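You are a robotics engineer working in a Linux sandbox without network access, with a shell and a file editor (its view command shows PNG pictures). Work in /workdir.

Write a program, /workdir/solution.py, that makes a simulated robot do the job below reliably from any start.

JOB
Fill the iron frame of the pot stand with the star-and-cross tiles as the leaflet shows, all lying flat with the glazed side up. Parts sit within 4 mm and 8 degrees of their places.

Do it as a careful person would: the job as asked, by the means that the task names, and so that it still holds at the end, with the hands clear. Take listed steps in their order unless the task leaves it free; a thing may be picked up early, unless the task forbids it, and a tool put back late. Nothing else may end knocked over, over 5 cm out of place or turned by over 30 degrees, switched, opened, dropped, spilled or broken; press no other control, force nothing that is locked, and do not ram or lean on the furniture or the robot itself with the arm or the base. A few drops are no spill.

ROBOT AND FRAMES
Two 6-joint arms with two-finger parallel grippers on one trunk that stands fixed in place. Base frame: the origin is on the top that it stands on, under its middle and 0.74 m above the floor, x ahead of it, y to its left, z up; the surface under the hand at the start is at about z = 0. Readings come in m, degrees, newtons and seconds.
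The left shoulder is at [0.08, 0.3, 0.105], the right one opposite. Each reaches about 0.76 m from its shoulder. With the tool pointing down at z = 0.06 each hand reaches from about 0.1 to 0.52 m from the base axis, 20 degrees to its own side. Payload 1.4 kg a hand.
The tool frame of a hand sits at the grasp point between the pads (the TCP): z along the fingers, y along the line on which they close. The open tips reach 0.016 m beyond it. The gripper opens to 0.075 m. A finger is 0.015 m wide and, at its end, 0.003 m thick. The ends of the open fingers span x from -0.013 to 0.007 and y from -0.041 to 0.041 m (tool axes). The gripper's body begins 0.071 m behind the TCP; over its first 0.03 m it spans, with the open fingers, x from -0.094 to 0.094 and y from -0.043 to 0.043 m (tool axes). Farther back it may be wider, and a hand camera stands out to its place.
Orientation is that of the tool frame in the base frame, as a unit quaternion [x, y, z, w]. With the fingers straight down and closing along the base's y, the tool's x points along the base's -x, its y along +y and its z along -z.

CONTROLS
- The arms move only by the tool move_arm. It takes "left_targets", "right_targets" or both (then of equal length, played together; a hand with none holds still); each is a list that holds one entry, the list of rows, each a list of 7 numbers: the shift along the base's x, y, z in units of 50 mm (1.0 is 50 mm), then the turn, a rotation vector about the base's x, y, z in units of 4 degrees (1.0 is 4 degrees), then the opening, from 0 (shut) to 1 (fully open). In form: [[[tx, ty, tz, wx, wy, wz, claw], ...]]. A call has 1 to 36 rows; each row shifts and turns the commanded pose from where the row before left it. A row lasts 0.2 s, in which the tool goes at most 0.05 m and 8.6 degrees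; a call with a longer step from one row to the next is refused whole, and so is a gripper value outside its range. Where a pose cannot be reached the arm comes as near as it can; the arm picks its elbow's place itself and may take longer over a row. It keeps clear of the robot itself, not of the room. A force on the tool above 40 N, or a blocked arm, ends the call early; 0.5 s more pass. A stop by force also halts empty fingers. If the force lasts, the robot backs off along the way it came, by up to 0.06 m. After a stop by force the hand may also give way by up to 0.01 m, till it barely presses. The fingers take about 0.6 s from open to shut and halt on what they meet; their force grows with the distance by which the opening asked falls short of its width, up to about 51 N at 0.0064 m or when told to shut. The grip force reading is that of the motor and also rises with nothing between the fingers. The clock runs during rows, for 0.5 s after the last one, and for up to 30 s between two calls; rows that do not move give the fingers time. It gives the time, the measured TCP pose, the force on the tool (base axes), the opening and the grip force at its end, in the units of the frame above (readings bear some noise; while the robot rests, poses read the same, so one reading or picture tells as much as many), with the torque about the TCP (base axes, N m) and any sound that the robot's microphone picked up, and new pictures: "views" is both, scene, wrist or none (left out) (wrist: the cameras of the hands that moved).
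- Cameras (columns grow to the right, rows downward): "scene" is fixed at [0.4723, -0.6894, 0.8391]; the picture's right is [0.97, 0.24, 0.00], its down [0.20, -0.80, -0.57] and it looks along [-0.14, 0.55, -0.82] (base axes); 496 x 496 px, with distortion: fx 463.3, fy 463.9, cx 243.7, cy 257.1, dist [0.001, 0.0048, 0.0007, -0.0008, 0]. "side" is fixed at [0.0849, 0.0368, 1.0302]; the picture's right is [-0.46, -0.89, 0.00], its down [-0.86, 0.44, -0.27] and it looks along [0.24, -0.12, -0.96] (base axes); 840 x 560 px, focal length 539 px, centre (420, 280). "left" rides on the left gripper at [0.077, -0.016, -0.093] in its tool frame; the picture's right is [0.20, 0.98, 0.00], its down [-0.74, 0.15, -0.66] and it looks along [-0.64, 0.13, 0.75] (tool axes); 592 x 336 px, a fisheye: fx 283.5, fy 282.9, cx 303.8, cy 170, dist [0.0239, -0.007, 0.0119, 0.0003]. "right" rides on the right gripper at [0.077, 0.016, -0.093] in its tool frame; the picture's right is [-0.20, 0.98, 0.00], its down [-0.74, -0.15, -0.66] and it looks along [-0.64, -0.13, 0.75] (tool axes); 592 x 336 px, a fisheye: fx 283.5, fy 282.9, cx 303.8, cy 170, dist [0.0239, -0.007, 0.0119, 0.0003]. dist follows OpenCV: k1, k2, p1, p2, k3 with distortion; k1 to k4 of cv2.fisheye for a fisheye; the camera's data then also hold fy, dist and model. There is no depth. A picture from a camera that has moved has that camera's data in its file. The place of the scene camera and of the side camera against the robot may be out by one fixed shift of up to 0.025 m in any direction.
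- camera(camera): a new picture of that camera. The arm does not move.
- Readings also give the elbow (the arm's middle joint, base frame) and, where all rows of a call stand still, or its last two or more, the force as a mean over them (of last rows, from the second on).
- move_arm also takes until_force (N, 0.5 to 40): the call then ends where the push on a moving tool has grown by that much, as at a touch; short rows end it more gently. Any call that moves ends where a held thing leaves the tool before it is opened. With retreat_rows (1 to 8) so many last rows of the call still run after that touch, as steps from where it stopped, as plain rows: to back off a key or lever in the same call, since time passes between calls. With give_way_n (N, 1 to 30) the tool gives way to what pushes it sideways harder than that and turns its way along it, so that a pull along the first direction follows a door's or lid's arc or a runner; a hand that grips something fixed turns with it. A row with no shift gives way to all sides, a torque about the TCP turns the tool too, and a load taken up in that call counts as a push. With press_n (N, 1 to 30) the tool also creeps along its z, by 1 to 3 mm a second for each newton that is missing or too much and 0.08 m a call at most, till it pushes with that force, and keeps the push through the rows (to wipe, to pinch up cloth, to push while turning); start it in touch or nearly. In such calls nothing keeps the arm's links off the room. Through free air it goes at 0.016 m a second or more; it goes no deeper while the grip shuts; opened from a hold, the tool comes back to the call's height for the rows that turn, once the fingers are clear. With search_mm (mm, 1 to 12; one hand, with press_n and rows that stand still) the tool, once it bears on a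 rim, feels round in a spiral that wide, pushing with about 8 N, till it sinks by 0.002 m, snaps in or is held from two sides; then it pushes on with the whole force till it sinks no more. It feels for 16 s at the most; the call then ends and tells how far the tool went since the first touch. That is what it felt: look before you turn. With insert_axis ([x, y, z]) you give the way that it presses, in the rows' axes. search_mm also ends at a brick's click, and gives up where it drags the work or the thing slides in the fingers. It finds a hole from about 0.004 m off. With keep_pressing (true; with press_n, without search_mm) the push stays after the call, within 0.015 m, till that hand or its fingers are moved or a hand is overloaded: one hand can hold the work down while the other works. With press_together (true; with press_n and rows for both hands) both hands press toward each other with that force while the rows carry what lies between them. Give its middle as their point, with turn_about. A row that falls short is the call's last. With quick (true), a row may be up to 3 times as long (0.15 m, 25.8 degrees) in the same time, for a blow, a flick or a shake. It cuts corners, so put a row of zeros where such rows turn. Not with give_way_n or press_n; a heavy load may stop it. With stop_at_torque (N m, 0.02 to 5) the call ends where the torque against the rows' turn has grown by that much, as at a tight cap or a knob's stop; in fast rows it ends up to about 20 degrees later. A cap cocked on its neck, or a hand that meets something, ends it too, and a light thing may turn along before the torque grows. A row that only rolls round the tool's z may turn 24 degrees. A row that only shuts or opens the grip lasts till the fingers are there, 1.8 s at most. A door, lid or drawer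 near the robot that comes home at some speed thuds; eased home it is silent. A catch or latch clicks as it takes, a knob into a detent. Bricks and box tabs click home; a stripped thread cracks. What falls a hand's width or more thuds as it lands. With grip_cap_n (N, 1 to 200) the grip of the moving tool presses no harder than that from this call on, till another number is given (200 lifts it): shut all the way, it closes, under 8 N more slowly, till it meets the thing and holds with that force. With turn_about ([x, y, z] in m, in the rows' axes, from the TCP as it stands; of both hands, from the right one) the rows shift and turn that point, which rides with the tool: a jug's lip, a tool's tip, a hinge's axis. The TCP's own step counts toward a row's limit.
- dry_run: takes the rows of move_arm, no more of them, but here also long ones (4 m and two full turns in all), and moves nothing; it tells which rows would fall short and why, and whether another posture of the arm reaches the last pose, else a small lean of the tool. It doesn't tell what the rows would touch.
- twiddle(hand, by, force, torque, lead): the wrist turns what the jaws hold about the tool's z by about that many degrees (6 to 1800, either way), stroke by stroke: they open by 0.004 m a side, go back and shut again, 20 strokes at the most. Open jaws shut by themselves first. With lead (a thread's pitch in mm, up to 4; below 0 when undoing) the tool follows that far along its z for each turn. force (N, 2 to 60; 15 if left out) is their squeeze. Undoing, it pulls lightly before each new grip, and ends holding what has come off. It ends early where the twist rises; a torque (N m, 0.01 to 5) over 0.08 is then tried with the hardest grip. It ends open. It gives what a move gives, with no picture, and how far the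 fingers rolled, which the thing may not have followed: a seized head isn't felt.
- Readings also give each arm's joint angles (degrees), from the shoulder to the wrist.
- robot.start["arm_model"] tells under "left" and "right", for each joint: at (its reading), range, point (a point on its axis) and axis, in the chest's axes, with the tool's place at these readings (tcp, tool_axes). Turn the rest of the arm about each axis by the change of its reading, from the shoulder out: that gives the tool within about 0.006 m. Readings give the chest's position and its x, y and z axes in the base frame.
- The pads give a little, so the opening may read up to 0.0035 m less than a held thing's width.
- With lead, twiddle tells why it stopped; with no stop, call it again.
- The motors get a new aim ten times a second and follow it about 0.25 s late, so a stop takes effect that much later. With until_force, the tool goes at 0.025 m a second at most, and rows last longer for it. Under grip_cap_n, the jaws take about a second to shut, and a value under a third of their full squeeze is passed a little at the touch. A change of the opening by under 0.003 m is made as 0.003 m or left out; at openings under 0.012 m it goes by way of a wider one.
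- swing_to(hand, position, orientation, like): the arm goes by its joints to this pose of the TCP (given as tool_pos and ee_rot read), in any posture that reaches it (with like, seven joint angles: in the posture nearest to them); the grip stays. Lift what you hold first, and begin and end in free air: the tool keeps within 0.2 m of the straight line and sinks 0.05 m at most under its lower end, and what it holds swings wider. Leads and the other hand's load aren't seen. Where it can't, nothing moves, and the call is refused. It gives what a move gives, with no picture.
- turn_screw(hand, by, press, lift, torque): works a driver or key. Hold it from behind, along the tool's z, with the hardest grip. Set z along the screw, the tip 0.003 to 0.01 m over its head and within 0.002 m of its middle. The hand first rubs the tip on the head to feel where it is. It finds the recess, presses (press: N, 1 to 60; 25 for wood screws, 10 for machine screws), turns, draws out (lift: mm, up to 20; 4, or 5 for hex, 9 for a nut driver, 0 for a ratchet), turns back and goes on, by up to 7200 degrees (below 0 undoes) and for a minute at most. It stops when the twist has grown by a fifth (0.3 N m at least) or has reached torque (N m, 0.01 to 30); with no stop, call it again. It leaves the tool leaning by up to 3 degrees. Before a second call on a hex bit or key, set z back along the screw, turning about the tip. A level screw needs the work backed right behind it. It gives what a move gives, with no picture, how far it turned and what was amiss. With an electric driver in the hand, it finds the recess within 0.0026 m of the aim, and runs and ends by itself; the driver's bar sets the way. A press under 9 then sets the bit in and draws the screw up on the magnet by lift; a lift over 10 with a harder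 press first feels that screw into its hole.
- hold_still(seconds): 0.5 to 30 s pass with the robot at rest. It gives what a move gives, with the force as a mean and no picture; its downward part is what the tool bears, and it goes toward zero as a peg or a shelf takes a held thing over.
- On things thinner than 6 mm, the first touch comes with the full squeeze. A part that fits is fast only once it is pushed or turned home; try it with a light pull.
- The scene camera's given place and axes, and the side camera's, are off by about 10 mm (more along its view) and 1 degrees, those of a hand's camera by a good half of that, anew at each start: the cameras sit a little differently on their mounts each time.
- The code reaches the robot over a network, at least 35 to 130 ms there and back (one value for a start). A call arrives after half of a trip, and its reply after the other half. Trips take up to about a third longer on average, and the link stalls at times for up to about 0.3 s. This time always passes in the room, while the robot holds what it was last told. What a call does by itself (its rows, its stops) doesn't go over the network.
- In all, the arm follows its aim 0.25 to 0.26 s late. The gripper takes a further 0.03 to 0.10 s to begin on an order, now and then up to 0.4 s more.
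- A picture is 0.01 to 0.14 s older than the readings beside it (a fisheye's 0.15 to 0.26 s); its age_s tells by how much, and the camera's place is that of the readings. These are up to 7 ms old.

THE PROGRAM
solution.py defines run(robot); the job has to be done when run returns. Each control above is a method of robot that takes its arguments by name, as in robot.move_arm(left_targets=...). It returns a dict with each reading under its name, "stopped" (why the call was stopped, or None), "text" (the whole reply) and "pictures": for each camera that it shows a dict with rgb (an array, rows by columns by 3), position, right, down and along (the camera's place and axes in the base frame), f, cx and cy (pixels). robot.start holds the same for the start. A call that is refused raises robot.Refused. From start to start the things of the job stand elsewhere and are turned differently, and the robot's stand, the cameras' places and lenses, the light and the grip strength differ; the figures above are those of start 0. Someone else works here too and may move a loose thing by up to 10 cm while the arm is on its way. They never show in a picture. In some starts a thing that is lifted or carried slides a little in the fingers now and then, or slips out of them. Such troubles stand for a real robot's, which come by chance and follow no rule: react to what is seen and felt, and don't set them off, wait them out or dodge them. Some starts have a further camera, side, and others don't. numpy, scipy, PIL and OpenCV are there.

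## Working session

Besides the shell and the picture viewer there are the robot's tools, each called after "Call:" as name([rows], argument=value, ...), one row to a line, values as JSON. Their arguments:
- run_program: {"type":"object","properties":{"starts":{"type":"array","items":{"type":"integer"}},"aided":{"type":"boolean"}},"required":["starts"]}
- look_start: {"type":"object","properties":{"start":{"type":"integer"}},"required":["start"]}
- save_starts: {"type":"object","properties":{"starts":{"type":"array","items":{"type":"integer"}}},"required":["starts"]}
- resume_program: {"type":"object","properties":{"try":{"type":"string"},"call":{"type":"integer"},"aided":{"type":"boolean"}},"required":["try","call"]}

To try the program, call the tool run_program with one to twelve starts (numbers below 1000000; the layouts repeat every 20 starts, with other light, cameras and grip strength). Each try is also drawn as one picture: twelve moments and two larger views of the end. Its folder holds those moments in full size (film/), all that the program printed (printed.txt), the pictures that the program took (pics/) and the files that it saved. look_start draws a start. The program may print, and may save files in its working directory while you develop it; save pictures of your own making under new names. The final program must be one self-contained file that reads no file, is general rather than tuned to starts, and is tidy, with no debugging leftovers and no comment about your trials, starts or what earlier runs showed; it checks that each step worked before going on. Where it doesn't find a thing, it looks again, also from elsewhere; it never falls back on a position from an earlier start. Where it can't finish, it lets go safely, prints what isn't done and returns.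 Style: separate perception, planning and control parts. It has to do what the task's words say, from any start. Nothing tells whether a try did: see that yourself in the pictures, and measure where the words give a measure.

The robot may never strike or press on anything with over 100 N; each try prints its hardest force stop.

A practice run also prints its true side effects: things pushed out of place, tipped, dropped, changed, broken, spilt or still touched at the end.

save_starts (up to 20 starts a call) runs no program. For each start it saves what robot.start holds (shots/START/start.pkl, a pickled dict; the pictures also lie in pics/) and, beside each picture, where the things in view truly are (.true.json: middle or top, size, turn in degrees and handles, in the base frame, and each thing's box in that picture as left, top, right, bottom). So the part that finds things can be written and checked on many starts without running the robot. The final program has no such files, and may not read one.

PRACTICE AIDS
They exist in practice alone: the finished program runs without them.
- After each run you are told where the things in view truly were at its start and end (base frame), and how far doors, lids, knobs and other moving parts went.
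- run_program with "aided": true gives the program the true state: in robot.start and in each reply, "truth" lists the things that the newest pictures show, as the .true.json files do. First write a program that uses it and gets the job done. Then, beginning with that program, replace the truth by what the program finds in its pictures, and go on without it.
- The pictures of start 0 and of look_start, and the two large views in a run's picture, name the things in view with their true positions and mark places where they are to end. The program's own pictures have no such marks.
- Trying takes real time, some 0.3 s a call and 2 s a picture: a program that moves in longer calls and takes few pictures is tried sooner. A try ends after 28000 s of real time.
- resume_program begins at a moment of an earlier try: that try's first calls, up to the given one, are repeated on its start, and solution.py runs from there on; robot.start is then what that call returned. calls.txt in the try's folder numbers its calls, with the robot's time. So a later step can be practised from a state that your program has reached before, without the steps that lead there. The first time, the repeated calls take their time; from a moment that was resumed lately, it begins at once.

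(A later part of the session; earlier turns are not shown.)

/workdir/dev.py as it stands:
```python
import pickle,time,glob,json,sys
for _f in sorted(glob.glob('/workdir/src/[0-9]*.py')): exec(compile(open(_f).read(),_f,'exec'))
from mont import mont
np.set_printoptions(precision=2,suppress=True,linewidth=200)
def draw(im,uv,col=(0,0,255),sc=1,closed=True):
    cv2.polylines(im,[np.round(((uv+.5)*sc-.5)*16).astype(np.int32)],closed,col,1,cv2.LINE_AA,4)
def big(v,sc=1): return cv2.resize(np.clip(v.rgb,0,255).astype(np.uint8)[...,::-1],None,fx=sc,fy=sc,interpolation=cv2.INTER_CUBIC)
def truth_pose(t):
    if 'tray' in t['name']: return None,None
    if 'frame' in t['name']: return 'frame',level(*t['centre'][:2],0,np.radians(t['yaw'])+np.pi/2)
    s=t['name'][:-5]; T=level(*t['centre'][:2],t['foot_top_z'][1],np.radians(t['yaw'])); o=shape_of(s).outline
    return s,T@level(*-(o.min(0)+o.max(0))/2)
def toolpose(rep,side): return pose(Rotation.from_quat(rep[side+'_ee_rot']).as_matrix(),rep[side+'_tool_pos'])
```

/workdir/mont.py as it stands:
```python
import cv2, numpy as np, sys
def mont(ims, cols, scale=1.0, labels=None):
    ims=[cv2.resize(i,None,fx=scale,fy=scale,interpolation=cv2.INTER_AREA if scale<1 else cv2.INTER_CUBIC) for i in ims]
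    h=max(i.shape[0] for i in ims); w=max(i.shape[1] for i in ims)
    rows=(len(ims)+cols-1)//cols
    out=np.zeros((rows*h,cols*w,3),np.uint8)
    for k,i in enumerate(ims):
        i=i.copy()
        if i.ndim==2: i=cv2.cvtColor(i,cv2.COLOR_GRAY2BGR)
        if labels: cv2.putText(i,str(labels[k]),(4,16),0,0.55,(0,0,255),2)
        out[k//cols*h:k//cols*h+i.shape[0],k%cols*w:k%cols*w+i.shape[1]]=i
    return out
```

View /workdir/v/a.png

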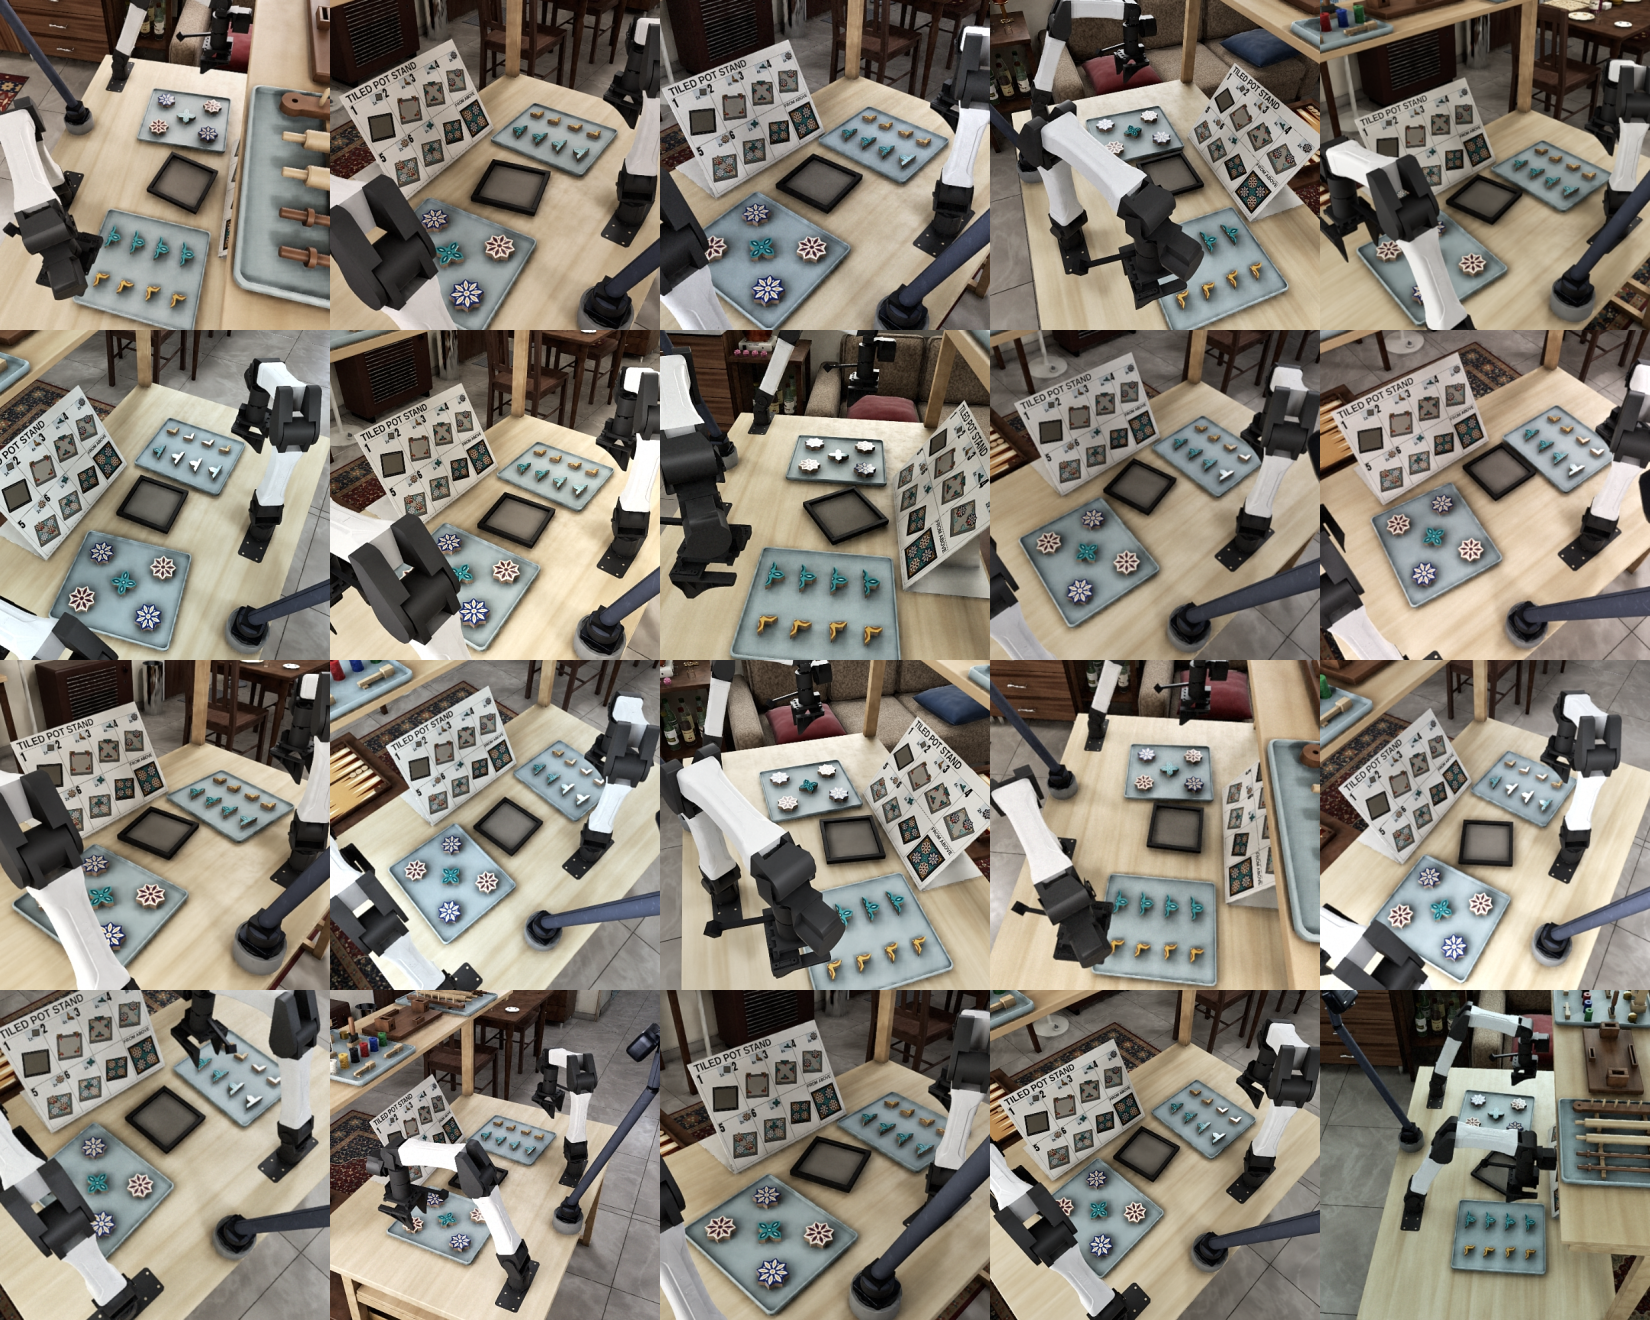

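```bash
cd /workdir; sed -i "s/if 'tray' in t\['name'\]: return/if 'tray' in t['name'] or 'leaflet' in t['name']: return/" dev.py; python t7.py | tail -12
```

```text
2 3.5s yco 0.77 q0.48 s0.6 d250 | yco 0.63 q-0.35 s0.4 d191 | yco 0.62 q0.35 s0.8 d258 | yco 0.57 q0.89 s0.9 d252 | yco 0.57 q0.48 s0.9 d515 | ted 0.77 q0.93 s1.0 d6 | ted 0.61 q0.38 s1.0 d19 | ted 0.48 q0.41 s1.0 d351 | ted 0.46 q0.65 s1.0 d436 | ted 0.46 q0.42 s1.0 d16 | bst 0.51 q0.89 s1.0 d10
2 3.5s yco 0.62 q0.79 s0.6 d395 | yco 0.61 q-1.00 s0.7 d227 | yco 0.59 q-0.13 s1.0 d221 | yco 0.56 q-2.48 s0.3 d210 | yco 0.56 q0.52 s1.0 d362 | ted 1.05 q0.93 s1.0 d4 | ted 0.83 q0.91 s1.0 d4 | ted 0.54 q0.59 s1.0 d6 | ted 0.53 q0.36 s1.0 d42 | ted 0.49 q0.62 s1.0 d52 | tcr 0.58 q0.58 s1.0 d517 | tcr 0.52 q0.49 s1.0 d522
2 3.7s yco 0.96 q0.94 s0.8 d10 | yco 0.94 q0.87 s0.8 d7 | yco 0.91 q0.93 s1.0 d13 | yco 0.66 q0.53 s1.0 d215 | yco 0.60 q0.32 s0.8 d190 | ted 0.92 q0.96 s0.7 d11 | ted 0.88 q0.96 s0.5 d9 | ted 0.58 q0.90 s0.4 d9 | ted 0.52 q0.57 s1.0 d11 | ted 0.51 q0.81 s0.9 d35 | tcr 0.54 q0.57 s0.8 d484 | tcr 0.46 q0.92 s0.3 d494
2 3.8s yco 1.01 q0.96 s1.0 d8 | yco 0.93 q0.95 s1.0 d10 | yco 0.83 q0.95 s1.0 d12 | yco 0.59 q0.16 s1.0 d200 | yco 0.57 q0.05 s0.7 d77 | ted 0.94 q0.91 s1.0 d10 | ted 0.94 q0.93 s0.7 d8 | ted 0.89 q0.95 s1.0 d12 | ted 0.65 q0.80 s0.8 d32 | ted 0.54 q0.56 s1.0 d14 | tcr 0.57 q0.52 s1.0 d485 | tcr 0.53 q0.46 s0.8 d485
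2 4.6s yco 0.66 q0.60 s1.0 d508 | yco 0.65 q0.59 s1.0 d511 | yco 0.65 q0.76 s1.0 d645 | yco 0.63 q0.51 s0.7 d511 | yco 0.62 q0.50 s0.8 d652 | ted 0.88 q0.96 s1.0 d481 | ted 0.88 q0.93 s1.0 d481 | ted 0.88 q0.94 s1.0 d481 | ted 0.85 q0.92 s1.0 d481 | ted 0.57 q0.74 s0.8 d509 | bst 0.60 q0.95 s0.6 d13 | bst 0.55 q0.94 s1.0 d18 | bst 0.48 q0.96 s1.0 d127 | bst 0.46 q0.96 s0.9 d157 | cst 0.75 q0.96 s0.9 d17 | cst 0.68 q0.96 s1.0 d14 | tcr 1.01 q0.94 s1.0 d15
2 3.9s yco 0.75 q0.63 s0.9 d616 | yco 0.63 q0.41 s1.0 d775 | yco 0.63 q0.61 s0.9 d624 | yco 0.61 q0.73 s1.0 d650 | yco 0.59 q0.79 s1.0 d614 | ted 0.89 q0.91 s1.0 d482 | ted 0.86 q0.92 s1.0 d481 | ted 0.85 q0.95 s0.9 d481 | ted 0.83 q0.96 s0.9 d482 | ted 0.52 q0.24 s0.9 d486 | bst 0.75 q0.95 s0.5 d14 | bst 0.51 q0.85 s0.8 d15 | cst 0.61 q0.93 s0.9 d14 | cst 0.50 q0.95 s0.5 d153 | tcr 0.98 q0.94 s1.0 d14 | tcr 0.45 q0.46 s0.5 d135
14 3.6s yco 0.61 q0.81 s0.8 d561 | yco 0.59 q-1.63 s0.4 d469 | yco 0.59 q0.11 s1.0 d230 | yco 0.56 q0.74 s0.6 d401 | yco 0.56 q0.12 s0.6 d210 | ted 0.96 q0.94 s1.0 d11 | ted 0.91 q0.94 s1.0 d10 | ted 0.87 q0.93 s1.0 d12 | ted 0.53 q0.42 s1.0 d469 | ted 0.53 q0.50 s1.0 d32 | bst 0.60 q0.91 s0.9 d11 | tcr 0.54 q0.45 s1.0 d108 | tcr 0.54 q0.49 s1.0 d520 | tcr 0.51 q0.38 s1.0 d491
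14 3.2s yco 0.57 q0.14 s0.2 d231 | yco 0.57 q0.89 s1.0 d314 | yco 0.55 q0.44 s0.9 d331 | yco 0.55 q-0.59 s1.0 d237 | yco 0.55 q0.50 s1.0 d250 | ted 0.95 q0.95 s0.8 d9 | ted 0.59 q0.43 s0.8 d24 | ted 0.58 q0.92 s0.3 d16 | ted 0.50 q0.95 s0.3 d7 | ted 0.50 q0.34 s0.4 d18 | tcr 0.56 q0.36 s0.9 d532
14 3.6s yco 1.11 q0.97 s1.0 d19 | yco 1.08 q0.94 s0.9 d11 | yco 0.86 q0.93 s1.0 d15 | yco 0.63 q0.25 s0.7 d52 | yco 0.58 q0.94 s0.4 d40 | ted 1.04 q0.94 s0.9 d15 | ted 0.96 q0.95 s0.7 d13 | ted 0.70 q0.74 s0.8 d15 | ted 0.58 q0.64 s1.0 d13 | ted 0.54 q0.88 s0.6 d36 | tcr 0.77 q0.78 s0.6 d527 | tcr 0.57 q0.55 s0.8 d529
14 3.8s yco 1.10 q0.95 s1.0 d11 | yco 1.04 q0.95 s1.0 d12 | yco 0.62 q0.17 s0.6 d46 | yco 0.61 q0.59 s0.7 d77 | yco 0.54 q-0.74 s0.5 d205 | ted 1.07 q0.96 s0.8 d11 | ted 1.04 q0.96 s1.0 d11 | ted 0.99 q0.96 s0.9 d15 | ted 0.59 q0.64 s1.0 d9 | ted 0.57 q0.82 s1.0 d38 | tcr 0.65 q0.60 s0.9 d521 | tcr 0.64 q0.58 s1.0 d527 | tcr 0.55 q0.46 s0.9 d533
14 3.7s yco 0.65 q0.59 s0.9 d549 | yco 0.61 q0.73 s1.0 d669 | yco 0.60 q0.79 s1.0 d663 | yco 0.55 q-0.28 s0.4 d437 | yco 0.54 q0.88 s0.5 d496 | ted 0.62 q0.99 s0.3 d532 | ted 0.55 q0.43 s1.0 d473 | ted 0.54 q0.04 s0.9 d653 | ted 0.53 q0.44 s1.0 d472 | ted 0.53 q-0.09 s1.0 d650 | bst 0.58 q0.93 s1.0 d21 | cst 0.61 q0.96 s0.4 d16 | tcr 0.48 q0.45 s1.0 d105
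14 3.9s yco 0.61 q0.64 s1.0 d491 | yco 0.58 q0.72 s1.0 d573 | yco 0.55 q0.67 s0.6 d656 | yco 0.54 q0.45 s1.0 d605 | yco 0.52 q-0.67 s0.3 d365 | ted 0.78 q0.81 s1.0 d529 | ted 0.60 q0.40 s1.0 d467 | ted 0.59 q0.81 s1.0 d529 | ted 0.58 q0.66 s0.6 d459 | ted 0.55 q0.39 s1.0 d466 | bst 0.58 q0.94 s1.0 d16 | tcr 0.63 q0.68 s1.0 d16 | tcr 0.51 q0.38 s1.0 d107
```

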